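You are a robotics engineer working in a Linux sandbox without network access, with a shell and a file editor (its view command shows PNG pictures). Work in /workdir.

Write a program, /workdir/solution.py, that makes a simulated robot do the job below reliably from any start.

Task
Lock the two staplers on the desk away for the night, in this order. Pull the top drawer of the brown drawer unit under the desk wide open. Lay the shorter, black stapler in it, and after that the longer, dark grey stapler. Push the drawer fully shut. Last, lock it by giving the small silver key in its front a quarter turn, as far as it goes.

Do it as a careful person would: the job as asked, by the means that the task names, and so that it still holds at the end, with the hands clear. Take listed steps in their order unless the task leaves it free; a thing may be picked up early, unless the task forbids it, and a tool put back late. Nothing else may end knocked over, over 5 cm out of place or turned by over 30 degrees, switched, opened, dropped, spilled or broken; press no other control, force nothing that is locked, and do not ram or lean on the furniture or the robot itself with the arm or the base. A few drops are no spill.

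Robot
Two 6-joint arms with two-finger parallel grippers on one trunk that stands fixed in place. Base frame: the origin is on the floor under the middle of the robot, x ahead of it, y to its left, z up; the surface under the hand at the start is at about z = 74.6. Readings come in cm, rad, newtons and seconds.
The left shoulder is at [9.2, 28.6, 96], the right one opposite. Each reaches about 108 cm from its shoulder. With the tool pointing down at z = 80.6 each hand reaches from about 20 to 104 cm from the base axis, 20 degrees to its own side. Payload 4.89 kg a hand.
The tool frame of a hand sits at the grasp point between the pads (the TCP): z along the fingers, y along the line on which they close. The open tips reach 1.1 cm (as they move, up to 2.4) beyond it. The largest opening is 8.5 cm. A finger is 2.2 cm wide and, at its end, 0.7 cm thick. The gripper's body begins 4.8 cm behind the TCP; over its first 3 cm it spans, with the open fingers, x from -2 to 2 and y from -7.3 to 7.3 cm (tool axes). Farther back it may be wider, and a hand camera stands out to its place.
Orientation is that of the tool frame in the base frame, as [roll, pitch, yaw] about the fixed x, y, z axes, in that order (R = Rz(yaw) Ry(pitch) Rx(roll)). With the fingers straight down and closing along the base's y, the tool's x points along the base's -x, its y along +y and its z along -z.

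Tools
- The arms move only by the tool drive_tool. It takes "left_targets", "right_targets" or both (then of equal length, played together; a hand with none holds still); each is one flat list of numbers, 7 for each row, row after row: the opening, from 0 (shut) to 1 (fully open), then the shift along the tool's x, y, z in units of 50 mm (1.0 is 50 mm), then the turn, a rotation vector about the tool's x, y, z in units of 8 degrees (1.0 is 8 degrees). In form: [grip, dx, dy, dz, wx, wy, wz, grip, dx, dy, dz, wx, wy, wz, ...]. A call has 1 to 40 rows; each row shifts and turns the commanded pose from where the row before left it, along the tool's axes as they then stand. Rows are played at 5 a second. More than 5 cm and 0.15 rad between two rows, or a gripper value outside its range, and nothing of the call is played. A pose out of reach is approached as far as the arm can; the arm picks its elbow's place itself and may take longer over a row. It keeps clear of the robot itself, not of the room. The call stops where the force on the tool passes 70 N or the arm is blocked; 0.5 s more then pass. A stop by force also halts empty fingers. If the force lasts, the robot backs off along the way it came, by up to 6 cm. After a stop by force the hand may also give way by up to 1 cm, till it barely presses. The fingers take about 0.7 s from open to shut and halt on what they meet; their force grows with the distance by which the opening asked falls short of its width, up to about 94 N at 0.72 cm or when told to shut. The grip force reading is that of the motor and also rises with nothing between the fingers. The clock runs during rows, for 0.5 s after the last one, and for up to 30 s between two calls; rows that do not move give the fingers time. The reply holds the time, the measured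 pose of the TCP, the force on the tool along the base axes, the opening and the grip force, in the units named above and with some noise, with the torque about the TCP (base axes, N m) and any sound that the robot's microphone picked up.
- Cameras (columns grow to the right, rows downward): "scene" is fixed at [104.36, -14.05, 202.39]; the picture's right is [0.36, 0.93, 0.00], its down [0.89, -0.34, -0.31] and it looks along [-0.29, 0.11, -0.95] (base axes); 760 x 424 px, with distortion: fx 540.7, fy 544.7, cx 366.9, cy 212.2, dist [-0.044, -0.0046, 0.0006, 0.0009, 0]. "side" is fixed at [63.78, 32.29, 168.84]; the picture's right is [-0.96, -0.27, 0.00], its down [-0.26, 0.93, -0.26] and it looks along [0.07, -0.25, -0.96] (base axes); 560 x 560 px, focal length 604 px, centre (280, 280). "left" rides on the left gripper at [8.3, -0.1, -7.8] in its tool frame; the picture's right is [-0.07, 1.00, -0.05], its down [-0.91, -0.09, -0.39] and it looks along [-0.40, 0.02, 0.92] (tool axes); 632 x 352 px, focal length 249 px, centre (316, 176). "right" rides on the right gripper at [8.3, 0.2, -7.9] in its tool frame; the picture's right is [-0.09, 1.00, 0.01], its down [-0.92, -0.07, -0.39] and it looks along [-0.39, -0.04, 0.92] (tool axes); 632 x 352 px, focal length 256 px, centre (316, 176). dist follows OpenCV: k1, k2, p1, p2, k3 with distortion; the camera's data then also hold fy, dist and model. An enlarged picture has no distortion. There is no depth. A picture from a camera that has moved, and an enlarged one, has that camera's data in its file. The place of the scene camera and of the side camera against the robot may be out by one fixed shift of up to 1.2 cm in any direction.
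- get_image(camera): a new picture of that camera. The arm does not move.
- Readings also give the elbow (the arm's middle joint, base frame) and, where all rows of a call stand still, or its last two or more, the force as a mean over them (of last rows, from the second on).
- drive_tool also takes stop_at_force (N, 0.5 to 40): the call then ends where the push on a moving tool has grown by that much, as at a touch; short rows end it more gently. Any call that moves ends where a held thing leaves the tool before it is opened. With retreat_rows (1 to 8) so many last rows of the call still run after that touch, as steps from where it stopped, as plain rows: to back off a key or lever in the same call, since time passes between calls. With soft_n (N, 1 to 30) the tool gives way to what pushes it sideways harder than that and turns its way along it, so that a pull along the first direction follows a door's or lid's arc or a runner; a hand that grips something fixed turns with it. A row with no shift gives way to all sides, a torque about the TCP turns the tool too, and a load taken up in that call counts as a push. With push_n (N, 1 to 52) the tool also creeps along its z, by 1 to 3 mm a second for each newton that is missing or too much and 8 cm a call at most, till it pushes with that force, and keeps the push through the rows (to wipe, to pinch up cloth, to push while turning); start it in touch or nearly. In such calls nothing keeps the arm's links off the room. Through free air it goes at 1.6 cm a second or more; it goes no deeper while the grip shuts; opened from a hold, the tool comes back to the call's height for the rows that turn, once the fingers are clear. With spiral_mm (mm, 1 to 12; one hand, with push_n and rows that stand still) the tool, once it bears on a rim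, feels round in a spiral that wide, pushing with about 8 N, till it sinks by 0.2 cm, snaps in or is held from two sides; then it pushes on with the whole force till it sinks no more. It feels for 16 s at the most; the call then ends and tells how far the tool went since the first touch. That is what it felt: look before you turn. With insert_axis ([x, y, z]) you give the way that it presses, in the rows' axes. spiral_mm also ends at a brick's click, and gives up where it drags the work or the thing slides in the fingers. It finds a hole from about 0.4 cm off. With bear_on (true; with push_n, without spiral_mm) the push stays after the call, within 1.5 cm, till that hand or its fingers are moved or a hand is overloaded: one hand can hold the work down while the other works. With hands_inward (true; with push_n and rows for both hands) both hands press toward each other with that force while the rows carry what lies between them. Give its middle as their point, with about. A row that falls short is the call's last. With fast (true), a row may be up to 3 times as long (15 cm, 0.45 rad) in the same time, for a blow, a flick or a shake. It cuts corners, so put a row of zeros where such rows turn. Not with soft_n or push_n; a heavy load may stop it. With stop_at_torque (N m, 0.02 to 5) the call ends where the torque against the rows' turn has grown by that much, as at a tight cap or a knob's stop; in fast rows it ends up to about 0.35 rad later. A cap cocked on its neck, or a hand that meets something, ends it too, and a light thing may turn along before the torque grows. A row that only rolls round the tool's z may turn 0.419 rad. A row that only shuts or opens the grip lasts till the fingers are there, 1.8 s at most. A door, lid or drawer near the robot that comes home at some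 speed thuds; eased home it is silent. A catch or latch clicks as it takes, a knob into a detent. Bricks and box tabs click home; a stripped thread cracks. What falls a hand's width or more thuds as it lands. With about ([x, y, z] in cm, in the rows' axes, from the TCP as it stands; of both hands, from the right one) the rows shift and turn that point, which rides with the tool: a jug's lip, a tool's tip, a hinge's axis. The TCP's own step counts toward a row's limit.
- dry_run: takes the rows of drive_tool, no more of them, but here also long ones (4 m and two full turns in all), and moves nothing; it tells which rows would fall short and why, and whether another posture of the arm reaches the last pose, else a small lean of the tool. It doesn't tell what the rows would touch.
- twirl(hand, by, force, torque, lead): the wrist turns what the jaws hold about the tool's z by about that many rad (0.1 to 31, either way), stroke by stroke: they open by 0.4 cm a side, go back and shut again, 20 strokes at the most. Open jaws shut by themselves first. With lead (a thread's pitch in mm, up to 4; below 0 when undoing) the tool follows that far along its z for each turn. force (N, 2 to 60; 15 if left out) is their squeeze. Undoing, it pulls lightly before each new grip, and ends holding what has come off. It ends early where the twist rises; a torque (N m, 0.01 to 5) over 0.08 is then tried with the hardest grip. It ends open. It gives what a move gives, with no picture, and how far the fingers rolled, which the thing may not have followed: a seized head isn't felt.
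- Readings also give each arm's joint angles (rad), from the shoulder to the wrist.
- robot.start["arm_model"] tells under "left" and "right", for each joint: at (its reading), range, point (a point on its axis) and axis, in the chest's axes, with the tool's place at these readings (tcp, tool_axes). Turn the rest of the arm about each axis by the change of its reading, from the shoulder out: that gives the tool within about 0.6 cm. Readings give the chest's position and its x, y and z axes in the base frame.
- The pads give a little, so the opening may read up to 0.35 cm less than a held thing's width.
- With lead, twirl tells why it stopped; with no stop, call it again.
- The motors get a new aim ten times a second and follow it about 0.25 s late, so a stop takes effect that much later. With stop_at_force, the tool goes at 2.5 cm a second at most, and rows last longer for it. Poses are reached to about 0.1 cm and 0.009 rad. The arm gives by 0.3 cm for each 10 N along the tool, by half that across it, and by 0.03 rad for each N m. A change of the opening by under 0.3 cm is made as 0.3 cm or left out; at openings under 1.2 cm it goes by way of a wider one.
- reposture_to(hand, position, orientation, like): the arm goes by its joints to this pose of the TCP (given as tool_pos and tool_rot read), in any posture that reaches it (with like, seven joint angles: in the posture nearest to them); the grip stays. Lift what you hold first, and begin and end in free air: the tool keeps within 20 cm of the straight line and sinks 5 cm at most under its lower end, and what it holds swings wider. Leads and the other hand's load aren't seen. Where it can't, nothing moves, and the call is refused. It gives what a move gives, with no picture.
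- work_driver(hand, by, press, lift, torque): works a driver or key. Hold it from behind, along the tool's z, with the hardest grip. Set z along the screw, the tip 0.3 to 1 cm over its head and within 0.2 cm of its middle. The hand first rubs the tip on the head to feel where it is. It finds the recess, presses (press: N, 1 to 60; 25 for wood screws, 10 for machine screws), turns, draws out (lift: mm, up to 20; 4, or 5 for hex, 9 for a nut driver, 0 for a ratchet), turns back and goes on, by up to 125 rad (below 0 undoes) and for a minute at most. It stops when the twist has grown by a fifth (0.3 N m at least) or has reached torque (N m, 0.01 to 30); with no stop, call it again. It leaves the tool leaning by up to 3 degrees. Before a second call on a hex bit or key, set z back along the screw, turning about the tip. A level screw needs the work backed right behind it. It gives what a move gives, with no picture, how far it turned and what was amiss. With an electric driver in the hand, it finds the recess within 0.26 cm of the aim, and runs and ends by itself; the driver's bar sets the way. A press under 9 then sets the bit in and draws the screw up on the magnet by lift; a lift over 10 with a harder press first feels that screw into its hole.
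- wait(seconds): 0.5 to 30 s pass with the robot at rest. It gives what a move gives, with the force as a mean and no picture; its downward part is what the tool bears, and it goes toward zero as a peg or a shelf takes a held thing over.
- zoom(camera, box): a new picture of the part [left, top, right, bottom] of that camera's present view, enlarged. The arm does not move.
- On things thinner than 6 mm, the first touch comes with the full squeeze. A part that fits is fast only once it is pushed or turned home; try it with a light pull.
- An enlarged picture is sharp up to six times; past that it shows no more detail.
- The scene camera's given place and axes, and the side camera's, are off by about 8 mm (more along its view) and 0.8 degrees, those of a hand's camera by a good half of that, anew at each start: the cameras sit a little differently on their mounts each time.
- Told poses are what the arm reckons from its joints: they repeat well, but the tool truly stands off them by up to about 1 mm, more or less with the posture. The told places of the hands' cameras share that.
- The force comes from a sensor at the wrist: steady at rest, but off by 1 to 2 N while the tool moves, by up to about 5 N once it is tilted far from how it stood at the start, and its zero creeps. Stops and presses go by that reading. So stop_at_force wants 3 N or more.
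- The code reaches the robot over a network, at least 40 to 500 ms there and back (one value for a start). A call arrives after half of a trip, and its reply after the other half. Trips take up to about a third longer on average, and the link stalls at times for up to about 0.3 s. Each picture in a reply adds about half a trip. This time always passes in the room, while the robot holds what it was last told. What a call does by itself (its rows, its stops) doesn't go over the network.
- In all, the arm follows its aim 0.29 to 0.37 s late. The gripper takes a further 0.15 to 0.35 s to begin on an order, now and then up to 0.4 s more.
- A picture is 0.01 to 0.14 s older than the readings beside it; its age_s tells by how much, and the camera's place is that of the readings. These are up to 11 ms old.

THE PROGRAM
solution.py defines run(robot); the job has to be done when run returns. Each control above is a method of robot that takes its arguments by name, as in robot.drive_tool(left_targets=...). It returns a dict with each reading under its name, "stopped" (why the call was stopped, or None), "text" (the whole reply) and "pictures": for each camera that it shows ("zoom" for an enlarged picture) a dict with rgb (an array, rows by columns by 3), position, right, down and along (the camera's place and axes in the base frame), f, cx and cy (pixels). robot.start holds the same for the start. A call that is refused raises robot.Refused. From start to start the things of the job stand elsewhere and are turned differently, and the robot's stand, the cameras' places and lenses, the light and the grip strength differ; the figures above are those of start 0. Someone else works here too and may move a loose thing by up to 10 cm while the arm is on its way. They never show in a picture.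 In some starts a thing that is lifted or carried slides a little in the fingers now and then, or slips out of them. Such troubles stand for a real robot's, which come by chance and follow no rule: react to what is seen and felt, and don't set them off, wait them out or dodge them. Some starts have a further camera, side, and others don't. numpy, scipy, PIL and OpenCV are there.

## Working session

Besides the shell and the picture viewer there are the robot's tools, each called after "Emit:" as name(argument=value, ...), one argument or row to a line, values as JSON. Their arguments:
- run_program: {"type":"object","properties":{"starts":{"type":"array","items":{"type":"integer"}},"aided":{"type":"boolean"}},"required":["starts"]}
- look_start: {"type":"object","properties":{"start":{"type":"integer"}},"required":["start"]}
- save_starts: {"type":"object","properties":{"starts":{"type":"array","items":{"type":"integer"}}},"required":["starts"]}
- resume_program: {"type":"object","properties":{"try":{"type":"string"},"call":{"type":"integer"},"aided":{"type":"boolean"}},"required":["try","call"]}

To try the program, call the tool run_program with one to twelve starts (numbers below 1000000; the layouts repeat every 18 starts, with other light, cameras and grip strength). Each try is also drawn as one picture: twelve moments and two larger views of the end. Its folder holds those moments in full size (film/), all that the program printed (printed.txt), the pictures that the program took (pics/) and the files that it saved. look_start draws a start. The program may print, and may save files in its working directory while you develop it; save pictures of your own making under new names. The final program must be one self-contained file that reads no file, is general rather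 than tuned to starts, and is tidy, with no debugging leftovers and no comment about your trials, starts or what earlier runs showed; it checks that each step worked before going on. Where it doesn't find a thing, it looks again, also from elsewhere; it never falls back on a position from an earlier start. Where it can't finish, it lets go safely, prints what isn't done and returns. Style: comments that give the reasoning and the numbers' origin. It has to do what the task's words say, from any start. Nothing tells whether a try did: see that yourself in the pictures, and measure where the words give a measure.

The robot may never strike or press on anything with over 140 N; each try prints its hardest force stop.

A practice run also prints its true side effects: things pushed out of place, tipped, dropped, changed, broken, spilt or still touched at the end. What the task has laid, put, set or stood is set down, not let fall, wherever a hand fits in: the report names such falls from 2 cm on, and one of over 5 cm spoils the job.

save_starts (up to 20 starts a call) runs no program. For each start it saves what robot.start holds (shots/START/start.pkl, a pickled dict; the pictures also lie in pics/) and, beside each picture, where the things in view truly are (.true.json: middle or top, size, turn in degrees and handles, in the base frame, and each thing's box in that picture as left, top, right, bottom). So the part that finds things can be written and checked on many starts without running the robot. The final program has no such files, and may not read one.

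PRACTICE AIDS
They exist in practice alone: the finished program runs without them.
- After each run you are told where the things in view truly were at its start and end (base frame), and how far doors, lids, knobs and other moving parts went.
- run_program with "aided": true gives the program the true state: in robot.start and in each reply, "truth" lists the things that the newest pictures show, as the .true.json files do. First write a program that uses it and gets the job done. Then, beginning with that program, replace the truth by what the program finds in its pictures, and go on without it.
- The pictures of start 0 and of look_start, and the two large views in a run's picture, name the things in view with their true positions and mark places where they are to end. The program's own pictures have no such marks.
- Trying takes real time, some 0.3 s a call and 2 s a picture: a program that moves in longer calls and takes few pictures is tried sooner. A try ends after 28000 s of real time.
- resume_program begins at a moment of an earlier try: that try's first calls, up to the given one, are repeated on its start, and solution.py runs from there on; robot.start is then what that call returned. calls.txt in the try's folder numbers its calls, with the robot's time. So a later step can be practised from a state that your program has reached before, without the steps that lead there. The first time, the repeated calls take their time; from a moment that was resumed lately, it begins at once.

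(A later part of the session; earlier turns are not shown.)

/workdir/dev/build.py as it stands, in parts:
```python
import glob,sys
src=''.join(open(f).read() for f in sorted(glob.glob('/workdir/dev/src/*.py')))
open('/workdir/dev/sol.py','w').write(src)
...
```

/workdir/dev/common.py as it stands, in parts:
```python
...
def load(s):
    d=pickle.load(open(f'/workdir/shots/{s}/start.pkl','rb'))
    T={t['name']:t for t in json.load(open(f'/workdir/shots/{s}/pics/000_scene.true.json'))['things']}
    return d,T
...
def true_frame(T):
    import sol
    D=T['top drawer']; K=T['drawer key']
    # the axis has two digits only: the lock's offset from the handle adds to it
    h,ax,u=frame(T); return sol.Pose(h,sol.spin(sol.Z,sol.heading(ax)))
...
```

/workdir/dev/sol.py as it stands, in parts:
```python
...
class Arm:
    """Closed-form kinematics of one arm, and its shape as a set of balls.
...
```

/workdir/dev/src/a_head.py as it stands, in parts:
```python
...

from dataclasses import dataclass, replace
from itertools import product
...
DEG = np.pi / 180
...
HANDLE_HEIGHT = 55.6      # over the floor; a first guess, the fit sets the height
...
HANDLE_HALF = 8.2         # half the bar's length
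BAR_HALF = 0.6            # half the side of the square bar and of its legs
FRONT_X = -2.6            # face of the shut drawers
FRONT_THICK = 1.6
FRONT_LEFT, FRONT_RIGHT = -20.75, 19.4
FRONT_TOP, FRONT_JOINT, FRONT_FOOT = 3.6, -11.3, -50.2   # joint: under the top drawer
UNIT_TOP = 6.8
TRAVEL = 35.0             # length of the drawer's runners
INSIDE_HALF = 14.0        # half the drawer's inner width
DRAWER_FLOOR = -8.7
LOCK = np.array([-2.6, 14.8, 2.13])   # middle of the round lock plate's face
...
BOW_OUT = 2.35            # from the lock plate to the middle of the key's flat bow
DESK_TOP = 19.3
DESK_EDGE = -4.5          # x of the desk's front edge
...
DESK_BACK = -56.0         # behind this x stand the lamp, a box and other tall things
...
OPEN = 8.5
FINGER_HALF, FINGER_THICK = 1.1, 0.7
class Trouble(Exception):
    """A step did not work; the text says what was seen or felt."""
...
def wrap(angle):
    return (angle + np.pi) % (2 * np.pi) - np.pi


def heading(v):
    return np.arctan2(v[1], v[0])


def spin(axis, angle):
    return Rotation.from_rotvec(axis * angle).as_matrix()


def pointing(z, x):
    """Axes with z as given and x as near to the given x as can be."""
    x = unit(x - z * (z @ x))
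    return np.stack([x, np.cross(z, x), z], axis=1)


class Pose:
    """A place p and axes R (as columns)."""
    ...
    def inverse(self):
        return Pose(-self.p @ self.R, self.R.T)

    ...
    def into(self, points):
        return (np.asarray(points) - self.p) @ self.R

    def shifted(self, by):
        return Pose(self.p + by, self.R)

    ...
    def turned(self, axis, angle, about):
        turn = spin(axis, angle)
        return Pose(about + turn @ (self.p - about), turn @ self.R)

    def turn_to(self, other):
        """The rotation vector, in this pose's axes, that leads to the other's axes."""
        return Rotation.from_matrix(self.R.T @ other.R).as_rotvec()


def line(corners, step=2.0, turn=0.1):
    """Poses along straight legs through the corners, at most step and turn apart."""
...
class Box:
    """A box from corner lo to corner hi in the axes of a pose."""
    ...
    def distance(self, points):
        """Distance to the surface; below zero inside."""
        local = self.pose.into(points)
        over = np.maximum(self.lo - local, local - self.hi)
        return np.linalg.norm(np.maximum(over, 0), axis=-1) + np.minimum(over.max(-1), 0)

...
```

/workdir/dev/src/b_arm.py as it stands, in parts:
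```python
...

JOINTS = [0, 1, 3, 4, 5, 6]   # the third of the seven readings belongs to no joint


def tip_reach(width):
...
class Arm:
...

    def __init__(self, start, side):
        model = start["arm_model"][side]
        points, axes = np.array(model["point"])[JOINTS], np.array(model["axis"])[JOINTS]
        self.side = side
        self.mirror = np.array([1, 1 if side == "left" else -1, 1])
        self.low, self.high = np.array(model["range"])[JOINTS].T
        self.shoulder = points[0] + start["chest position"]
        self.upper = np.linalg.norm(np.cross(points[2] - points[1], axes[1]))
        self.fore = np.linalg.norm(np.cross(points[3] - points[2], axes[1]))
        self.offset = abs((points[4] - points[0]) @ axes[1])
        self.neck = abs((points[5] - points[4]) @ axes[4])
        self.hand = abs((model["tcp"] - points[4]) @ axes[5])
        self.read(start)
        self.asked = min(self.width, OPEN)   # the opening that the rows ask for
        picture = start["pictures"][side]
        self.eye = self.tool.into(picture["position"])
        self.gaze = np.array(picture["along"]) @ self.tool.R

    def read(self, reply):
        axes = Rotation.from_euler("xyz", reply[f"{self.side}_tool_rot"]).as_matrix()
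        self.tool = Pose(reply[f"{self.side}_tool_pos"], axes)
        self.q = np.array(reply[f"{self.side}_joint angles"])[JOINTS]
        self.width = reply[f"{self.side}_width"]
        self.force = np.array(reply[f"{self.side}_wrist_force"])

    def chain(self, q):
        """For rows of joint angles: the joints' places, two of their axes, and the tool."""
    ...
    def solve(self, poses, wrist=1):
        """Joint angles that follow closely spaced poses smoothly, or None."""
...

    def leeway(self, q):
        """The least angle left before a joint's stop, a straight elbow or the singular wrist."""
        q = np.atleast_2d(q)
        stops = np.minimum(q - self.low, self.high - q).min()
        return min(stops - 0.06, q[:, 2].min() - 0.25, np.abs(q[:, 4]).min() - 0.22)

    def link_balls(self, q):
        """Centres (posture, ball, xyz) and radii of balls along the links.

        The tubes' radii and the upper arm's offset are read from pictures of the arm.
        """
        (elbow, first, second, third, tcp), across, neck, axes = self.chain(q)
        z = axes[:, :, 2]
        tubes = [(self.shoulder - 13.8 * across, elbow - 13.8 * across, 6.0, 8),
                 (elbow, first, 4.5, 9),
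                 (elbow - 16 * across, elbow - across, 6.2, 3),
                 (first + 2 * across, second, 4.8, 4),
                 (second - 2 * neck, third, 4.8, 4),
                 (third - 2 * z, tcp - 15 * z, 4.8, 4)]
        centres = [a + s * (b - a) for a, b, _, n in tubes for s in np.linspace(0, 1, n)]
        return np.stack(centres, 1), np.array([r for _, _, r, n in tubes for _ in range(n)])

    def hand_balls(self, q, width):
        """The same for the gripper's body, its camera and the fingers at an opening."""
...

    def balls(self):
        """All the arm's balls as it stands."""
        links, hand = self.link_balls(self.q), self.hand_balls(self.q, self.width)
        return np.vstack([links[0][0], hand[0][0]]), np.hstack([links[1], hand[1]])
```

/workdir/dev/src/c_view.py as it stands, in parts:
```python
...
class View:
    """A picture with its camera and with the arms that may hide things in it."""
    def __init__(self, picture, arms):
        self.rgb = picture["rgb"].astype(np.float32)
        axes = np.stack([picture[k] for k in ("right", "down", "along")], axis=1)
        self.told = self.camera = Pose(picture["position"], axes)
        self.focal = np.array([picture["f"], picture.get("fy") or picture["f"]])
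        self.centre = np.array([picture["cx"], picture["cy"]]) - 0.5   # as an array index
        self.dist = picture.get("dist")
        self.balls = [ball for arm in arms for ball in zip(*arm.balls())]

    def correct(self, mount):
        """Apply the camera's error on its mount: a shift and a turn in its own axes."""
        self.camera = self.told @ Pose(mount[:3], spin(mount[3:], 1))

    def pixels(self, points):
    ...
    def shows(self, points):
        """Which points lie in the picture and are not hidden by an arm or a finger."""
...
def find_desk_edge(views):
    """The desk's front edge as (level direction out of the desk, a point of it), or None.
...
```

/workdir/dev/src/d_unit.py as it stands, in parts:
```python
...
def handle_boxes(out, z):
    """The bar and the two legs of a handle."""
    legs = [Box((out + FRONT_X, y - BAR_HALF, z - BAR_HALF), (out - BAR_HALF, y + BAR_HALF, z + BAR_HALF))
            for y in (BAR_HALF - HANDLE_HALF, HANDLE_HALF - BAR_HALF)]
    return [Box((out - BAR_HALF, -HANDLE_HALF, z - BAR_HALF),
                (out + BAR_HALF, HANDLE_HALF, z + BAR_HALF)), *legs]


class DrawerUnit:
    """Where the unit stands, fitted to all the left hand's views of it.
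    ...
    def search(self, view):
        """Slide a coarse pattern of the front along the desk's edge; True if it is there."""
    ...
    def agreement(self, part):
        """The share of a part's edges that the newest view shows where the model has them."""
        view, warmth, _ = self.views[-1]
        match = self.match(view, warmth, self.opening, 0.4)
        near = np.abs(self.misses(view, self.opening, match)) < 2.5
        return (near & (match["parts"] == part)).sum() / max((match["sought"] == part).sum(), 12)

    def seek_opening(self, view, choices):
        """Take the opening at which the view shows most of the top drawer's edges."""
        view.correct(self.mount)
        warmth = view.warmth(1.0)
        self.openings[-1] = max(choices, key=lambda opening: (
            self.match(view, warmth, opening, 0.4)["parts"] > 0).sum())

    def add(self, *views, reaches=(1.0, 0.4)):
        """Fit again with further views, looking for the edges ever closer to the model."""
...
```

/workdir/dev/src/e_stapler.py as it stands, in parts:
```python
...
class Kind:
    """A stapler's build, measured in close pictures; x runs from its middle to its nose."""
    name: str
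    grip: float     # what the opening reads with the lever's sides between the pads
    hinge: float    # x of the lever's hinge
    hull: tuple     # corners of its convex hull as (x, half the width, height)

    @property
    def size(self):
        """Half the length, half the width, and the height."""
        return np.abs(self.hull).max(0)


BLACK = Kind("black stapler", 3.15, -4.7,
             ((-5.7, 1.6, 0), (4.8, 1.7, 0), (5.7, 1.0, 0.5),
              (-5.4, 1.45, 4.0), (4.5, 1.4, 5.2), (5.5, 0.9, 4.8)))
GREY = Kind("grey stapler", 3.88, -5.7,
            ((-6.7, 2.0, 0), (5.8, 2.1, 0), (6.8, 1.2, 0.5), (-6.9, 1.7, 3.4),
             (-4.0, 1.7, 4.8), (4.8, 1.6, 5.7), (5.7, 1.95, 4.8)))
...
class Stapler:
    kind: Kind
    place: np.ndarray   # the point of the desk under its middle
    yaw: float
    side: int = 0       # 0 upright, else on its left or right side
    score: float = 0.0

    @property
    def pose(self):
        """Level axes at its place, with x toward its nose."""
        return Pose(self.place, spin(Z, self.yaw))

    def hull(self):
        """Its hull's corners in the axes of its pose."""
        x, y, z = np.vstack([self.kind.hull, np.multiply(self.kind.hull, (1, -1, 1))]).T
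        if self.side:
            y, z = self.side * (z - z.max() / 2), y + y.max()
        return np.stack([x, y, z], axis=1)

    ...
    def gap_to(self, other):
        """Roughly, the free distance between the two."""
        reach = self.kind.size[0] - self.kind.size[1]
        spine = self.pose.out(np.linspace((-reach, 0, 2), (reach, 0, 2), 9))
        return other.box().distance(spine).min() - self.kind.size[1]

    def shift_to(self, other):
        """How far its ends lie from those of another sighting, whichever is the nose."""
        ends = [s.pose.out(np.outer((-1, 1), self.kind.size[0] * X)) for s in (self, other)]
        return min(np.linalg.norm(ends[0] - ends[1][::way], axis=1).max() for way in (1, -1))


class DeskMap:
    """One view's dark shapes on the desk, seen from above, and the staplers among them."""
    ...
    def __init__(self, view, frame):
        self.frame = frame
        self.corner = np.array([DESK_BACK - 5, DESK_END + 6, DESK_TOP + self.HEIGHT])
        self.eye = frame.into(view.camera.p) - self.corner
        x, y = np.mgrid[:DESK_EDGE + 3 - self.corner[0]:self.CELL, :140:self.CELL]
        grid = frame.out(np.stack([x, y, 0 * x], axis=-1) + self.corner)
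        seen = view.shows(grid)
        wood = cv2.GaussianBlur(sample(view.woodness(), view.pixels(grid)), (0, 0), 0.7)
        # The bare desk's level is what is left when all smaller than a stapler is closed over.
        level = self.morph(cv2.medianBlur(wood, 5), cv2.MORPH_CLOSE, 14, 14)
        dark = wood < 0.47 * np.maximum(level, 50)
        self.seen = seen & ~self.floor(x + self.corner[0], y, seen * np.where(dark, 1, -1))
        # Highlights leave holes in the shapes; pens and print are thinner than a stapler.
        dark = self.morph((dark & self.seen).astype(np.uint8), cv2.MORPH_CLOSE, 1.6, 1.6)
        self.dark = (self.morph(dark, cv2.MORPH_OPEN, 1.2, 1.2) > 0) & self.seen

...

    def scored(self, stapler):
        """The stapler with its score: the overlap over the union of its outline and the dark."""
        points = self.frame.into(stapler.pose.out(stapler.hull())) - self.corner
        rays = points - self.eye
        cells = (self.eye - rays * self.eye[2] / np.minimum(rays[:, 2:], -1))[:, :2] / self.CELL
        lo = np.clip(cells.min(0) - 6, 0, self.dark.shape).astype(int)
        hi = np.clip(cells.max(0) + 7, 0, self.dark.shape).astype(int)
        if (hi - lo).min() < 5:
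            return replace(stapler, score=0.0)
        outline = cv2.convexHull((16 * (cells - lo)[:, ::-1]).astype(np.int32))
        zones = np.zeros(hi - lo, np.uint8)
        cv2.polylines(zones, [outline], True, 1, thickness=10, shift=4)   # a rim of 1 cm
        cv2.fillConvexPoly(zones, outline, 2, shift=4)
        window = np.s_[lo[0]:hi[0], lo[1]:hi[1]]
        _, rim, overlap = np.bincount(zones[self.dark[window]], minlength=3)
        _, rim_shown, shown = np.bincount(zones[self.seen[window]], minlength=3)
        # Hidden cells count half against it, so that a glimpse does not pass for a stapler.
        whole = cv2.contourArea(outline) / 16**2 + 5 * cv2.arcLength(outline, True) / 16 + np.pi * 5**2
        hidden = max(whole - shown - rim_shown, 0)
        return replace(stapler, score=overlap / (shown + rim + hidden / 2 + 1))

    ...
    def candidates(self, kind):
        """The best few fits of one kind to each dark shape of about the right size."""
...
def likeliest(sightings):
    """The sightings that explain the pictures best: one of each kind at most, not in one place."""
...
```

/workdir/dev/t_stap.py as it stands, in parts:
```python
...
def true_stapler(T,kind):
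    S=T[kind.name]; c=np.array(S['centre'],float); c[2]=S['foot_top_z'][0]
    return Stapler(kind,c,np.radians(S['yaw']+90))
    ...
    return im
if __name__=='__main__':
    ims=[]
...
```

View /workdir/dev/room2.png

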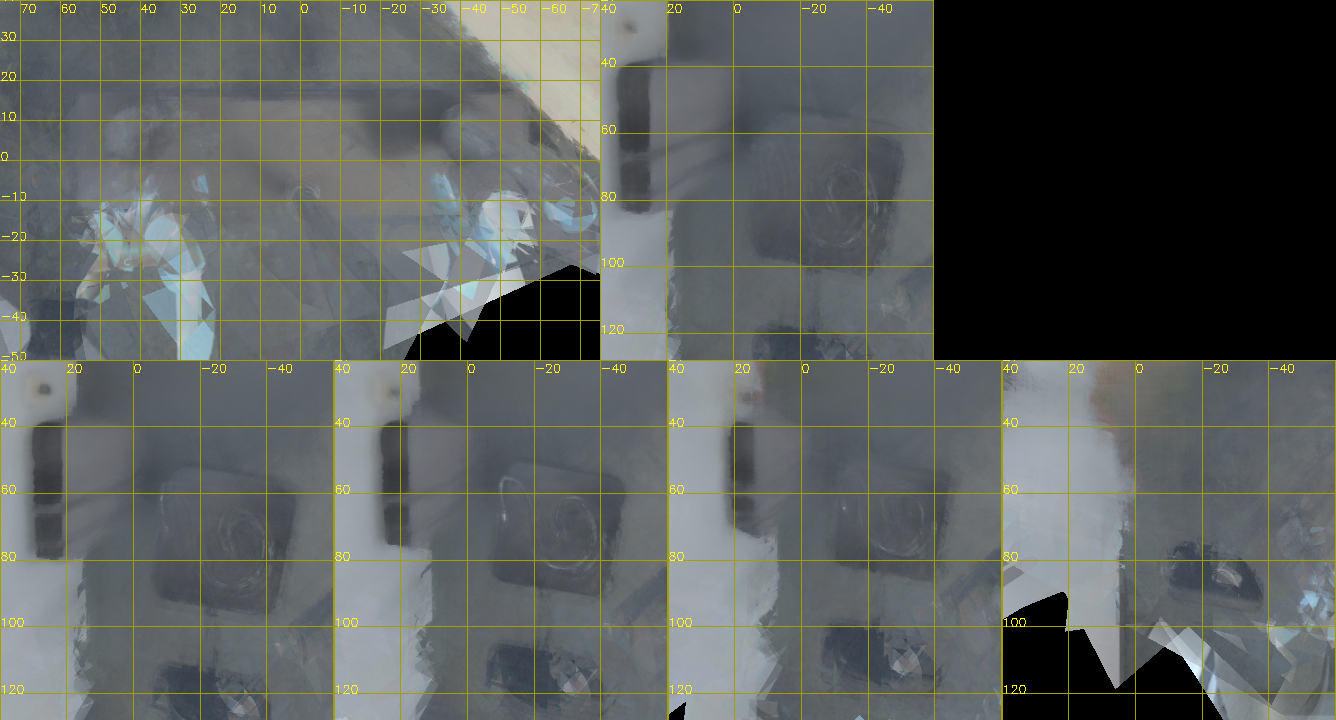

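```bash
cd /workdir && grep -E "^(pull|push|turn|grip|floor)" runs/004_start0/printed.txt | cut -c1-330; python3 - <<'E'
import sys; sys.path.insert(0,'/workdir/dev')
from common import *
from sol import *
d,T=load(0)
for h in('left','right'):
    a=Arm(d,h); print(a.low,a.high,a.shoulder,a.upper,a.fore,a.offset,a.neck,a.hand)
E
```

```text
grip 3.6 t 6.4 [83.13, 34.67, 66.97] F [0.8, 0.5, -0.6] M [-0.1, 0.05, -0.1] w 3.69 0.1 None [] ['left_mean force', 'right_mean force']
grip 0 t 13.4 [91.75, 27.14, 55.86] F [0.1, -1.3, 1.6] M [-0.36, 0.38, 1.04] w 1.56 93.4 None [] ['left_mean force', 'right_mean force']
pull n=3 err [ 0.25 -0.2  -0.01] 0.007 t 16.3 [91.62, 27.27, 55.85] F [7.4, -4.8, -0.7] M [-1.43, -1.45, 0.35] w 1.56 93.9 None [] []
pull n=4 err [-0.11  0.13 -0.02] 0.006 t 18.3 [90.89, 27.93, 55.84] F [4.4, -3.7, -0.6] M [-0.83, -0.4, 0.46] w 1.56 93.6 None [] []
pull n=4 err [-0.06  0.07 -0.01] 0.004 t 20.0 [90.19, 28.53, 55.85] F [2.8, -2.8, 0.4] M [-1.04, -0.16, 0.79] w 1.56 94.0 None [] []
pull n=8 err [ 0.    0.02 -0.02] 0.005 t 22.6 [88.75, 29.8, 55.84] F [3.7, -0.1, -2.5] M [-0.99, -1.33, 0.75] w 1.56 93.2 None [] []
pull n=13 err [ 0.16 -0.06  0.02] 0.012 t 26.1 [69.39, 46.9, 55.88] F [2.6, -2.4, -25.2] M [-0.74, -0.33, -1.38] w 1.56 93.6 None [] []
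pull n=21 err [ 6.08 -5.28  0.02] 0.008 t 27.5 [69.3, 46.96, 55.88] F [-3.0, -1.5, -3.2] M [0.63, 1.19, 0.69] w 1.56 94.1 stopped in row 2 (left hand): the force on the tool changed by as much as was asked; the commanded pose now lies on the row's line, as far along as the tool got ["stopped in row 2 (left hand): the force on th
grip 3.6 t 29.6 [69.35, 46.92, 55.89] F [1.1, -0.1, -0.7] M [-0.06, 0.07, -0.05] w 3.59 0.5 None [] ['left_mean force', 'right_mean force']
grip 0 t 42.1 [80.68, 40.33, 77.42] F [0.5, 0.1, -0.6] M [-0.01, 0.07, 0.0] w 0.0 75.1 None [] ['left_mean force', 'right_mean force']
floor n=25 err [0.03 0.   6.7 ] 0.004 t 47.8 [83.62, 37.65, 49.0] F [0.3, -0.7, 1.7] M [-0.03, 0.06, -0.02] w 0.0 74.9 stopped in row 11 (left hand): the force on the tool changed by as much as was asked; the commanded pose now lies on the row's line, as far along as the tool got ["stopped in row 11 (left hand): the force on the
grip 8.5 t 52.2 [83.58, 37.66, 79.23] F [0.2, -0.1, -0.7] M [0.02, 0.03, -0.02] w 8.51 0.0 None [] ['left_mean force', 'right_mean force']
grip 2.6 t 62.0 [55.6, -34.3, 77.75] F [-0.9, -0.5, 10.0] M [0.69, 0.19, 0.03] w 3.88 93.9 None [] ['left_mean force', 'right_mean force']
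grip 8.5 t 74.5 [55.47, -34.3, 77.78] F [0.0, -0.1, -0.2] M [0.03, -0.02, -0.02] w 8.51 0.1 None [] ['left_mean force', 'right_mean force']
grip 2.6 t 84.2 [83.43, -17.32, 77.76] F [0.5, -0.9, 2.0] M [0.1, 0.08, -0.02] w 3.15 53.0 None [] ['left_mean force', 'right_mean force']
grip 8.5 t 96.3 [83.45, -17.37, 77.79] F [0.5, 0.2, -0.2] M [-0.02, 0.06, -0.02] w 8.51 0.2 None [] ['left_mean force', 'right_mean force']
grip 2.6 t 103.9 [83.59, -17.36, 78.75] F [-1.0, 0.6, 0.3] M [-0.01, -0.09, -0.01] w 3.15 53.6 None [] ['left_mean force', 'right_mean force']
grip 8.5 t 115.5 [83.53, -17.42, 78.73] F [0.1, -0.3, 0.1] M [0.03, 0.01, -0.03] w 8.51 0.1 None [] ['left_mean force', 'right_mean force']
grip 3.6 t 128.1 [65.56, 50.25, 77.41] F [1.2, 0.1, -1.2] M [-0.09, 0.03, -0.12] w 3.59 0.2 None [] ['left_mean force', 'right_mean force']
grip 0 t 134.2 [69.27, 46.96, 55.93] F [3.6, -1.1, 4.5] M [0.19, -0.63, 2.4] w 1.56 93.4 None [] ['left_mean force', 'right_mean force']
push n=14 err [-0.02 -0.02  0.04] 0.009 t 137.9 [89.48, 29.1, 55.9] F [-0.9, -0.9, 6.4] M [-2.12, -1.28, -0.62] w 1.56 93.9 None [] []
push n=20 err [-0.82  0.7   0.02] 0.013 t 142.4 [91.68, 27.18, 55.88] F [2.7, -1.8, 4.1] M [0.04, 0.95, 0.47] w 1.56 93.3 stopped in row 18 (left hand): the force on the tool changed by as much as was asked; the commanded pose now lies on the row's line, as far along as the tool got ['heard: click', "stopped in row 18 (left hand
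grip 3.6 t 143.9 [91.74, 27.15, 55.78] F [0.5, 0.3, -0.5] M [-0.09, 0.03, -0.07] w 3.55 0.1 None [] ['left_mean force', 'right_mean force']
grip 0 t 169.3 [83.38, 17.64, 57.9] F [-0.9, -1.5, -0.6] M [-0.17, -0.08, -0.25] w 0.29 88.8 None [] ['left_mean force', 'right_mean force']
turn n=10 err [-0.02  0.01  0.03] 0.007 t 173.2 [83.25, 17.52, 57.9] F [0.1, -1.8, -0.7] M [-0.76, -0.36, -0.3] w 0.29 89.1 None [] []
turn n=10 err [-0.   -0.01  0.  ] 0.006 t 176.6 [83.17, 17.39, 57.77] F [2.1, 1.2, 0.8] M [-0.31, 0.23, -0.25] w 0.29 89.1 None [] []
turn n=12 err [-0.02  0.02 -0.02] 0.004 t 180.4 [83.08, 17.34, 57.57] F [0.8, 3.6, 2.3] M [-0.48, 0.05, -0.91] w 0.29 89.1 None [] []
turn n=12 err [-0.01  0.01  0.05] 0.201 t 183.6 [83.08, 17.32, 57.42] F [1.4, 2.2, 2.0] M [-0.27, 0.24, -0.34] w 0.29 88.9 stopped in row 10 (left hand): the torque grew by the amount asked; the commanded pose is now the measured one ['stopped in row 10 (left hand): the torque grew by the amount asked; the commanded pose is now 
grip 3.6 t 185.8 [83.08, 17.32, 57.42] F [1.0, 1.9, 0.3] M [-0.02, 0.09, -0.26] w 3.59 0.2 None [] ['left_mean force', 'right_mean force']
[-2.97 -1.66  0.03 -1.15 -2.97 -3.05] [2.97 1.95 2.86 4.76 2.97 3.05] [ 6.   41.99 95.99] 42.49733796650579 39.19686387937036 13.393422000000001 9.996771000000004 24.197823
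[-2.97 -1.66  0.03 -1.15 -2.97 -3.05] [2.97 1.95 2.86 4.76 2.97 3.05] [  6.   -42.01  95.99] 42.50066220283238 39.20139345584574 13.404725999999998 9.995558999999993 24.202144
```

```bash
cd /workdir/dev && python3 - <<'E'
import re,glob
for p in glob.glob('src/*.py'):
    s=open(p).read(); s=re.sub(r'(?<![A-Za-z_])unit\(','normed(',s); open(p,'w').write(s)
p='src/b_arm.py'; s=open(p).read()
old=s[s.index("    def leeway"):s.index("    def link_balls")]
new='''    def leeway(self, q):
        """The least angle left before a joint's stop, a straight elbow or the singular wrist."""
        q = np.atleast_2d(q)
        stops = np.minimum(q - self.low, self.high - q).min()
        return min(stops - 0.06, q[:, 2].min() - 0.25, np.abs(q[:, 4]).min() - SINGULAR)

'''
s=s.replace(old,new).replace("belongs to no joint\n","belongs to no joint\nSINGULAR = 0.25               # with the fifth joint nearer to zero, rows would whirl the wrist\n")
s=s.replace("tubes = [(self.shoulder - 13.8 * across, elbow - 13.8 * across, 6.0, 8),","tubes = [(self.shoulder + 0 * across, self.shoulder - 17 * across, 7.0, 3),\n                 (self.shoulder - 13.8 * across, elbow - 13.8 * across, 6.0, 8),")
s=s.replace("""                 (elbow, first, 4.5, 9),
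                 (elbow - 16 * across, elbow - across, 6.2, 3),
""","""                 (elbow - 16 * across, elbow - across, 6.2, 3),
                 (elbow, first, 4.5, 9),
""")
old=s[s.index("    def balls(self)"):]
new='''    def balls(self, q, width):
        """All the arm's balls, from the shoulder out."""
        links, hand = self.link_balls(q), self.hand_balls(q, width)
        return np.hstack([links[0], hand[0]]), np.hstack([links[1], hand[1]])

    def standing(self):
        """Its balls as it stands now."""
        centres, radii = self.balls(self.q, self.width)
        return centres[0], radii

'''
s=s.replace(old,new)
s=s.replace('''    def __init__(self, start, side):
        model''','''    FOREARM, WRIST, HAND = 14, 23, 35   # where these parts begin in the list of balls

    def __init__(self, start, side):
        model''')
open(p,'w').write(s)
p='src/c_view.py'; s=open(p).read(); s=s.replace("arm.balls()","arm.standing()"); open(p,'w').write(s)
E
cat > src/f_room.py <<'E'

# ---------------------------------------------------------------- planning

class Room:
    """What the arms must keep clear of, and ways through it."""

    # Generous boxes round what the pictures show beside the unit, in unit axes.
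    FURNITURE = [Box((-90, -30, -56), (DESK_EDGE, 170, DESK_TOP)),           # desk
                 Box((-90, -30, 0), (DESK_BACK, 170, DESK_TOP + 14)),        # its back row of things
                 Box((-90, -30, 0), (DESK_BACK - 2, 62, 68)),                # lamp and file box
                 Box((DESK_BACK, 112, 0), (-27, 170, DESK_TOP + 12)),        # scales
                 Box((-60, FRONT_LEFT, -56), (FRONT_X, FRONT_RIGHT, UNIT_TOP)),
                 Box((FRONT_X, -HANDLE_HALF, -31), (BAR_HALF, HANDLE_HALF, -14)),   # lower handles
                 Box((-90, -60, -56), (200, -32, 200)),                      # wall
                 Box((34, -33, -56), (84, -10, -16)),                        # suitcase
                 Box((46, 3, -56), (94, 50, -8)),                            # chair
                 Box((78, 3, -56), (102, 44, 30))]                           # its back
    # The shut top drawer: front, sides, bottom, the lock's barrel, the key's shaft, the handle.
    DRAWER = [Box((FRONT_X - FRONT_THICK, FRONT_LEFT, FRONT_JOINT), (FRONT_X, FRONT_RIGHT, FRONT_TOP)),
              Box((-45, -INSIDE_HALF - 2, FRONT_JOINT), (FRONT_X, -INSIDE_HALF, 1.5)),
              Box((-45, INSIDE_HALF, FRONT_JOINT), (FRONT_X, INSIDE_HALF + 2, 1.5)),
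              Box((-45, -INSIDE_HALF, FRONT_JOINT), (FRONT_X, INSIDE_HALF, DRAWER_FLOOR)),
              Box(LOCK - (7, 1, 1), LOCK + (0, 1, 1)),
              Box(LOCK - 0.2, LOCK + (BOW_OUT + 1.2, 0.2, 0.2)),
              *handle_boxes(0, 0)]
    # The robot's crossbar, column and mast, in base axes.
    STAND = [Box((-14, -56, 72), (16, 56, 80)), Box((-10, -10, 0), (10, 10, 72)),
             Box((-13, -5, 80), (-3, 5, 200))]

    def __init__(self, arms):
        self.arms = arms
        self.unit = None
        self.staplers = {}   # those on the desk, by kind, as last seen
        self.random = np.random.default_rng(0)

    def gaps(self, arm, q, width, openings=None, held=None):
        """Free distance round each ball (posture, ball), less a margin of 0.3 of its radius."""
        centres, radii = arm.balls(q, width)
        local = self.unit.frame.into(centres)
        slid = local - np.reshape(self.unit.opening if openings is None else openings, (-1, 1, 1)) * X
        things = [stapler.box() for kind, stapler in self.staplers.items() if kind is not held]
        gaps = np.min([box.distance(points)
                       for boxes, points in ((self.FURNITURE, local), (self.DRAWER, slid),
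                                             (self.STAND + things, centres))
                       for box in boxes], axis=0)

        def keep_from(first, others, sizes):
            apart = np.linalg.norm(centres[:, first:, None] - others[:, None], axis=-1) - sizes
            gaps[:, first:] = np.minimum(gaps[:, first:], apart.min(-1))

        others, sizes = next(other for other in self.arms if other is not arm).standing()
        big = sizes > 1.5   # the wider margin to the other arm covers its fingers
        keep_from(0, others[None, big], sizes[big] + 6)
        keep_from(arm.WRIST, centres[:, :arm.FOREARM], radii[:arm.FOREARM] + 2)
        keep_from(arm.HAND, centres[:, arm.FOREARM:arm.WRIST], radii[arm.FOREARM:arm.WRIST] + 2)
        return gaps - 1.3 * radii

    def follow(self, arm, poses, width, wrist=1, **state):
        """Joint angles along the poses, or None if out of reach or too near to anything."""
        q = arm.solve(poses, wrist)
        return q if q is not None and self.gaps(arm, q, width, **state).min() >= 0 else None

    def route(self, arm, goal):
        """Postures from the present one to the goal, joined by free lines in joint space.

        Where the straight line is blocked, random branches grow from both ends till they meet.
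        """
        ends = np.array([arm.q, goal])
        # In passing, each ball keeps 2 cm more than its margin, unless it has less at an end.
        wanted = np.minimum(self.gaps(arm, ends, arm.width).min(0) - 0.2, 2)

        def free(a, b):
            q = np.linspace(a, b, int(np.abs(b - a).max() / 0.05) + 2)
            gaps = self.gaps(arm, q, arm.width)
            centres = arm.chain(q)[0][3] - arm.shoulder
            # The robot steers the wrist through its singular place itself, so leave more room there.
            return ((gaps >= wanted).all() and (gaps[np.abs(q[:, 4]) < SINGULAR, arm.HAND:] > 6).all()
                    and np.hypot(*centres.T[:2]).min() > arm.offset + 3)

        if free(*ends):
            return list(ends)
        trees = [[[end]] for end in ends]
        for turn in range(600):
            tree, other = trees[turn % 2], trees[1 - turn % 2]
            branch = tree[int(len(tree) * self.random.random() ** 2)]
            q = branch[-1] + self.random.random() * (0.6 * (other[0][0] - branch[-1])
                                                     + self.random.normal(0, 0.4, 6))
            if arm.leeway(q) < 0 or not free(branch[-1], q):
                continue
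            tree.append(branch + [q])
            nearest = min(other, key=lambda path: np.linalg.norm(path[-1] - q))
            if free(q, nearest[-1]):
                path = (tree[-1] + nearest[::-1])[::1 - 2 * (turn % 2)]
                for k in range(len(path) - 2, 0, -1):
                    if free(path[k - 1], path[k + 1]):
                        del path[k]
                return path
        raise Trouble(f"the {arm.side} arm finds no free way")

E
cat > src/g_body.py <<'E'

# ---------------------------------------------------------------- moving and looking

class Body:
    """The robot's controls in terms of poses."""

    def __init__(self, robot):
        self.robot, self.reply = robot, robot.start
        self.arms = [Arm(robot.start, side) for side in ("left", "right")]
        self.room = Room(self.arms)

    def call(self, control, **arguments):
        try:
            return getattr(self.robot, control)(**arguments)
        except self.robot.Refused as refusal:
            raise Trouble(f"{control} was refused: {refusal}") from refusal

    def command(self, control, **arguments):
        """Run a control that moves; gives why it stopped, or None."""
        self.reply = self.call(control, **arguments)
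        for arm in self.arms:
            arm.read(self.reply)
        return self.reply["stopped"]

    def view(self, camera):
        return View(self.call("get_image", camera=camera)["pictures"][camera], self.arms)

    def close_up(self, camera, view, point, half):
        """An enlarged picture of what lies within half (cm) of a point of the present view."""
        size = half * view.focal[0] / view.camera.into(point)[2]
        box = np.clip(view.pixels(point) + [[-size], [size]], 0, view.rgb.shape[1::-1])
        reply = self.call("zoom", camera=camera, box=box.astype(int).ravel().tolist())
        return View(reply["pictures"]["zoom"], self.arms)

    def play(self, arm, poses, **options):
        """Drive through the poses, one to a row; the first is where the tool stands."""
        rows = np.array([[arm.asked / OPEN, *(a.into(b.p) / 5), *(a.turn_to(b) / (8 * DEG))]
                         for a, b in zip(poses, poses[1:])])
        for k in range(0, len(rows), 40):
            targets = {f"{arm.side}_targets": rows[k:k + 40].ravel().tolist()}
            if stopped := self.command("drive_tool", **targets, **options):
                return stopped
        return None

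    def move(self, arm, pose, step=2.5, **options):
        """Go straight to a pose at step cm a row; gives why it stopped early, or None."""
        return self.play(arm, line([arm.tool, pose], step), **options)

    def reach(self, arm, pose, step=2.5):
        """The same through free air, where it has to arrive."""
        self.arrived(arm, pose, self.move(arm, pose, step))

    def arrived(self, arm, pose, stopped):
        if stopped or np.linalg.norm(arm.tool.p - pose.p) > 1.5:
            raise Trouble(f"the {arm.side} hand did not arrive: {stopped or 'it fell short'}")

    def grip(self, arm, width, rows=1, **options):
        arm.asked = min(width, OPEN)
        self.play(arm, [arm.tool] * (rows + 1), **options)

    def travel(self, arm, goal):
        """Go to a posture by a free way, resting at each corner so as not to cut it."""
        route = self.room.route(arm, goal)
        for corner in route[1:]:
            # As many rows as keep the fastest part of the leg within 4 cm and 0.12 rad a row.
            probe = arm.poses(np.linspace(arm.q, corner, 21))
            pace = max(max(np.linalg.norm(b.p - a.p) / 4, np.linalg.norm(a.turn_to(b)) / 0.12)
                       for a, b in zip(probe, probe[1:]))
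            q = np.linspace(arm.q, corner, int(max(20 * pace, np.abs(corner - arm.q).max() / 0.12)) + 2)
            regular = np.abs(q[:, 4]) >= SINGULAR
            regular[[0, -1]] = True
            rows = np.flatnonzero(regular)
            for k, part in enumerate(np.split(q[rows], np.flatnonzero(np.diff(rows) > 1) + 1)):
                poses = arm.poses(part)
                if k:
                    angles = Rotation.from_matrix(poses[0].R).as_euler("xyz")
                    self.arrived(arm, poses[0], self.command(
                        "reposture_to", hand=arm.side, position=poses[0].p.tolist(),
                        orientation=angles.tolist(), like=np.insert(part[0], 2, 0).tolist()))
                self.arrived(arm, poses[-1], self.play(arm, line([arm.tool, *poses[1:]], 4.8, 0.145)))

    def go(self, arm, poses, wrist=1):
        """Travel to the first of the poses that is free and in reach; False if none is."""
        for pose in poses:
            q = self.room.follow(arm, [pose], arm.width, wrist)
            if q is not None:
                if np.abs(q[0] - arm.q).max() > 0.01:
                    self.travel(arm, q[0])
                return True
        return False

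E
cat > src/h_drawer.py <<'E'

# ---------------------------------------------------------------- the drawer and its key

class DrawerWork:
    """The left hand's work at the unit."""

    BAR_OPENING = 3.0   # 0.65 cm a side over the bar's diagonal; wider, a fingertip meets the front
    BOW_OPENING = 3.6   # takes the 2.2 cm bow however it is turned

    def __init__(self, body):
        self.body, self.room, self.arm = body, body.room, body.arms[0]
        self.key_angle = 0.0

    @property
    def unit(self):
        return self.room.unit

    @property
    def outward(self):
        return self.unit.frame.R[:, 0]

    def viewpoints(self, y):
        """Poses from which the camera sees the whole front past the fingers."""
        axes = pointing(spin(Y, -65 * DEG) @ -X, X)
        return [self.unit.frame @ Pose((self.unit.opening + x, y + aside, z), axes)
                for aside in (0, 12) for x, z in ((22, 22), (26, 30), (16, 34))]

    def find(self):
        """Find the desk's edge, then the unit under it."""
        body, arm = self.body, self.arm
        edge = find_desk_edge([body.view(camera) for camera in body.robot.start["pictures"]])
        if edge is None:
            for each in body.arms:   # from higher up, the next try sees more
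                body.reach(each, each.tool.shifted(6 * Z))
            raise Trouble("the desk's edge is not seen")
        outward, point = edge
        frame = Pose(point - DESK_EDGE * outward + HANDLE_HEIGHT * Z, spin(Z, heading(outward)))
        # Till it is seen, plan as if the unit, and the wall beside it, stood close to the left.
        guess = frame.out((0, frame.into(arm.shoulder)[1] - 35, 0)), heading(outward)
        self.room.unit = DrawerUnit(*guess)
        for y in (None, 0, 30, 60):
            if y is not None and not body.go(arm, self.viewpoints(y)):
                continue
            view, unit = body.view(arm.side), DrawerUnit(*guess)
            if unit.search(view):
                unit.add(view, reaches=(2, 1, 0.4))
                if unit.agreement(0) > 0.5:
                    self.room.unit = unit
                    return
        raise Trouble("the drawer unit is not seen")

    def look(self):
        """Add the present view to the unit's fit, which must then explain the top drawer."""
        view = self.body.view(self.arm.side)
        self.unit.add(view)
        if self.unit.agreement(1) < 0.5:
            self.unit.seek_opening(view)
            self.unit.add()
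        if self.unit.agreement(1) < 0.5:
            self.unit.views.pop()
            raise Trouble("the top drawer's handle is not seen")

    def handle_pose(self, style, opening):
        """The tool on the bar, tilted down and skewed along it, which leaves the pads flat on it."""
        tilt, skew, along, roll, _ = style
        z = np.cos(skew * DEG) * spin(Y, -tilt * DEG) @ -X - np.sin(skew * DEG) * Y
        # The tips reach 1.3 cm past the bar's middle; skewed, their corners do.
        pose = Pose((opening, along, 0), pointing(z, roll * Y)).back(1.1 + abs(skew) / 100)
        return self.unit.frame @ pose

    def handle_style(self, goal):
        """The plainest grip with which the arm can come, slide the drawer and leave."""
        def awkwardness(style):
            tilt, skew, along, _, wrist = style
            return abs(tilt - 30) / 15 + abs(skew) / 10 + abs(along) / 3 + (wrist * self.arm.q[4] < 0)

        styles = product((30, 20, 40, 45, 10, 0), (0, 10, -10, 20, -20, 30, -30, 40),
                         (0, 2.5, -2.5, 4.5, -4.5), (1, -1), (1, -1))
        # One centimetre more at both ends leaves room for what later views correct.
        way = np.sign(goal - TRAVEL / 2)
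        openings = np.pad(np.linspace(self.unit.opening - way, goal + way, 16), 3, mode="edge")
        backs = np.pad(np.zeros(16), 3, mode="linear_ramp", end_values=7)
        for style in sorted(styles, key=awkwardness):
            shut = self.handle_pose(style, 0)
            poses = [shut.shifted(opening * self.outward).back(back) for opening, back in zip(openings, backs)]
            q = self.arm.solve(poses, style[4])
            if q is not None and self.room.gaps(self.arm, q[openings >= 0], self.BAR_OPENING,
                                                openings[openings >= 0]).min() >= 0:
                return style
        raise Trouble("the handle is out of reach")

    @contextmanager
    def holding_handle(self, goal):
        """Hold the bar; yields a function that tells the opening from the hand's place."""
        body, arm, unit = self.body, self.arm, self.unit
        style = self.handle_style(goal)
        body.grip(arm, self.BAR_OPENING)
        if not body.go(arm, [self.handle_pose(style, unit.opening).back(far) for far in (12, 9, 7)], style[4]):
            raise Trouble("there is no room before the handle")
        self.look()
        body.reach(arm, self.handle_pose(style, unit.opening).back(3.5))
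        self.look()
        grip = self.handle_pose(style, unit.opening)
        began = unit.opening
        try:
            body.move(arm, grip, 0.4, stop_at_force=6)
            if np.linalg.norm(arm.tool.p - grip.p) > 0.7:
                raise Trouble("the fingers met something before the bar lay between them")
            body.grip(arm, 0, rows=4, soft_n=5)
            taken = arm.tool.p
            unit.openings.append(began)

            def opening():
                if not 0.8 < arm.width < 2.0:   # the bar is 1.2 cm square, 1.7 over its edges
                    raise Trouble(f"the bar is not between the fingers, which stand {arm.width} cm apart")
                unit.openings[-1] = began + (arm.tool.p - taken) @ self.outward
                return unit.opening

            yield opening
        finally:
            body.grip(arm, self.BAR_OPENING)
            body.reach(arm, arm.tool.back(7), 1.5)
        self.look()

    def slide(self, by, step, **options):
        """Move the held drawer; the hand gives way sideways, so that the runners guide it."""
        return self.body.move(self.arm, self.arm.tool.shifted(by * self.outward), step, soft_n=6, **options)

    def open(self):
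        if self.body.go(self.arm, self.viewpoints(3)):
            self.look()
        with self.holding_handle(TRAVEL) as opening:
            if opening() < 2:
                self.slide(2.5, 0.3)   # slowly out of the catch
            self.slide(TRAVEL - 3 - opening(), 1.5)
            # Feel for the runners' end. A stiff drawer sets off the stop too: then pull harder.
            for force in (12, 25, 40):
                if opening() < TRAVEL - 1:
                    self.slide(TRAVEL + 1 - opening(), 0.3, stop_at_force=force)
            opening()
        if self.unit.opening < 0.92 * TRAVEL:
            raise Trouble(f"the drawer stands only {self.unit.opening:.1f} cm open")

    def shut(self):
        body, arm = self.body, self.arm
        with self.holding_handle(0) as opening:
            if opening() > 2.5:
                self.slide(2 - opening(), 1.5)
            # Ease it home, and press harder only as long as its catch has not clicked.
            for force in (20, 40):
                self.slide(-1.5 - opening(), 0.2, stop_at_force=force)
                if "click" in body.reply["text"] and opening() < 0.5:
                    break
            else:
                body.play(arm, [arm.tool] * 8, push_n=52, insert_axis=(-self.outward @ arm.tool.R).tolist())
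            opening()
        if self.unit.opening > 0.4:
            raise Trouble(f"the drawer still stands {self.unit.opening:.1f} cm open")

    def key_pose(self, style, angle, out=0):
        """The tool on the bow, which is upright at angle 0 and turns clockwise to lock."""
        tilt, roll, _ = style
        bow = self.unit.lock + (BOW_OUT + out) * self.outward
        axes = self.unit.frame.R @ pointing(spin(Y, -tilt * DEG) @ -X, roll * Z)
        return Pose(bow, axes).back(1.3).turned(-self.outward, angle, bow)

    def key_style(self):
        """A grip with which the wrist has the whole quarter turn, and ten degrees, before it."""
        angles = np.linspace(0, 100, 21) * DEG
        for style in product((20, 30, 10, 0, 40), (1, -1), (-1, 1)):
            if all(self.room.follow(self.arm, [self.key_pose(style, angle, out) for angle in angles],
                                    self.BOW_OPENING, style[2]) is not None for out in (0, 5, 10)):
                return style
        raise Trouble("the key is out of reach")

    def lock(self):
        body, arm, unit = self.body, self.arm, self.unit
        style = self.key_style()
        body.grip(arm, self.BOW_OPENING)
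        # Close-ups of the lock plate along the turn to come give its axis to half a millimetre.
        for angle, out in ((90 * DEG, 10), (45 * DEG, 5), (self.key_angle, 5)):
            if not body.go(arm, [self.key_pose(style, angle, out)], style[2]):
                raise Trouble("there is no room before the key")
            view = body.view(arm.side)
            unit.add(view, body.close_up(arm.side, view, unit.lock, 4))
        if unit.agreement(2) < 0.4:
            raise Trouble("the lock is not seen")
        grip = self.key_pose(style, self.key_angle)
        try:
            body.move(arm, grip, 0.4, stop_at_force=5)
            if np.linalg.norm(arm.tool.p - grip.p) > 0.7:
                raise Trouble("the fingers met something before the key lay between them")
            body.grip(arm, 0, rows=4, soft_n=3)
            self.turn_key(self.key_pose(style, 0))
        finally:
            body.grip(arm, self.BOW_OPENING)
            body.reach(arm, arm.tool.shifted(10 * self.outward), 1.5)

    def turn_key(self, upright):
        """Turn the held key to its stop. The flat bow between flat pads turns as they do."""
        body, arm = self.body, self.arm

        def turn(to, step, torque):
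            axis = self.unit.lock
            count = int(abs(to - self.key_angle) / step) + 2
            stopped = body.play(arm, [arm.tool.turned(-self.outward, angle, axis)
                                      for angle in np.linspace(0, to - self.key_angle, count)],
                                stop_at_torque=torque)
            if not 0.1 < arm.width < 0.6:   # the bow is 0.3 cm thick
                raise Trouble(f"the key is not flat between the fingers, which stand {arm.width} cm apart")
            self.key_angle = -self.outward @ upright.R @ upright.turn_to(arm.tool)
            return stopped

        # A stiff lock gets a firmer twist, but never more than fingers give a small key.
        for torque in (0.4, 0.7, 1.0):
            if self.key_angle < 75 * DEG and turn(80 * DEG, 0.05, torque):
                continue
            if turn(100 * DEG, 0.015, torque) and self.key_angle > 86 * DEG:
                return
        raise Trouble(f"the key has no stop at a quarter turn: it stands at {self.key_angle / DEG:.0f} degrees")

    def leave(self):
        """Draw the hand well clear of the unit."""
        tool = self.arm.tool
        poses = [tool.shifted(out * self.outward + up * Z) for out in (12, 8, 4) for up in (15, 8, 0)]
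        self.body.go(self.arm, poses, np.sign(self.arm.q[4]))

E
cat > src/i_stow.py <<'E'

# ---------------------------------------------------------------- carrying the staplers

@dataclass
class Transfer:
    """How one hand takes a stapler from where it stands to another place."""
    arm: Arm
    hold: Pose       # the tool in the stapler's axes
    opening: float   # of the fingers on their way down
    side: int        # how the stapler lay for this hold
    vias: tuple = ()
    target: Pose = None


class StaplerWork:
    """Finding the staplers and bringing them into the open drawer."""

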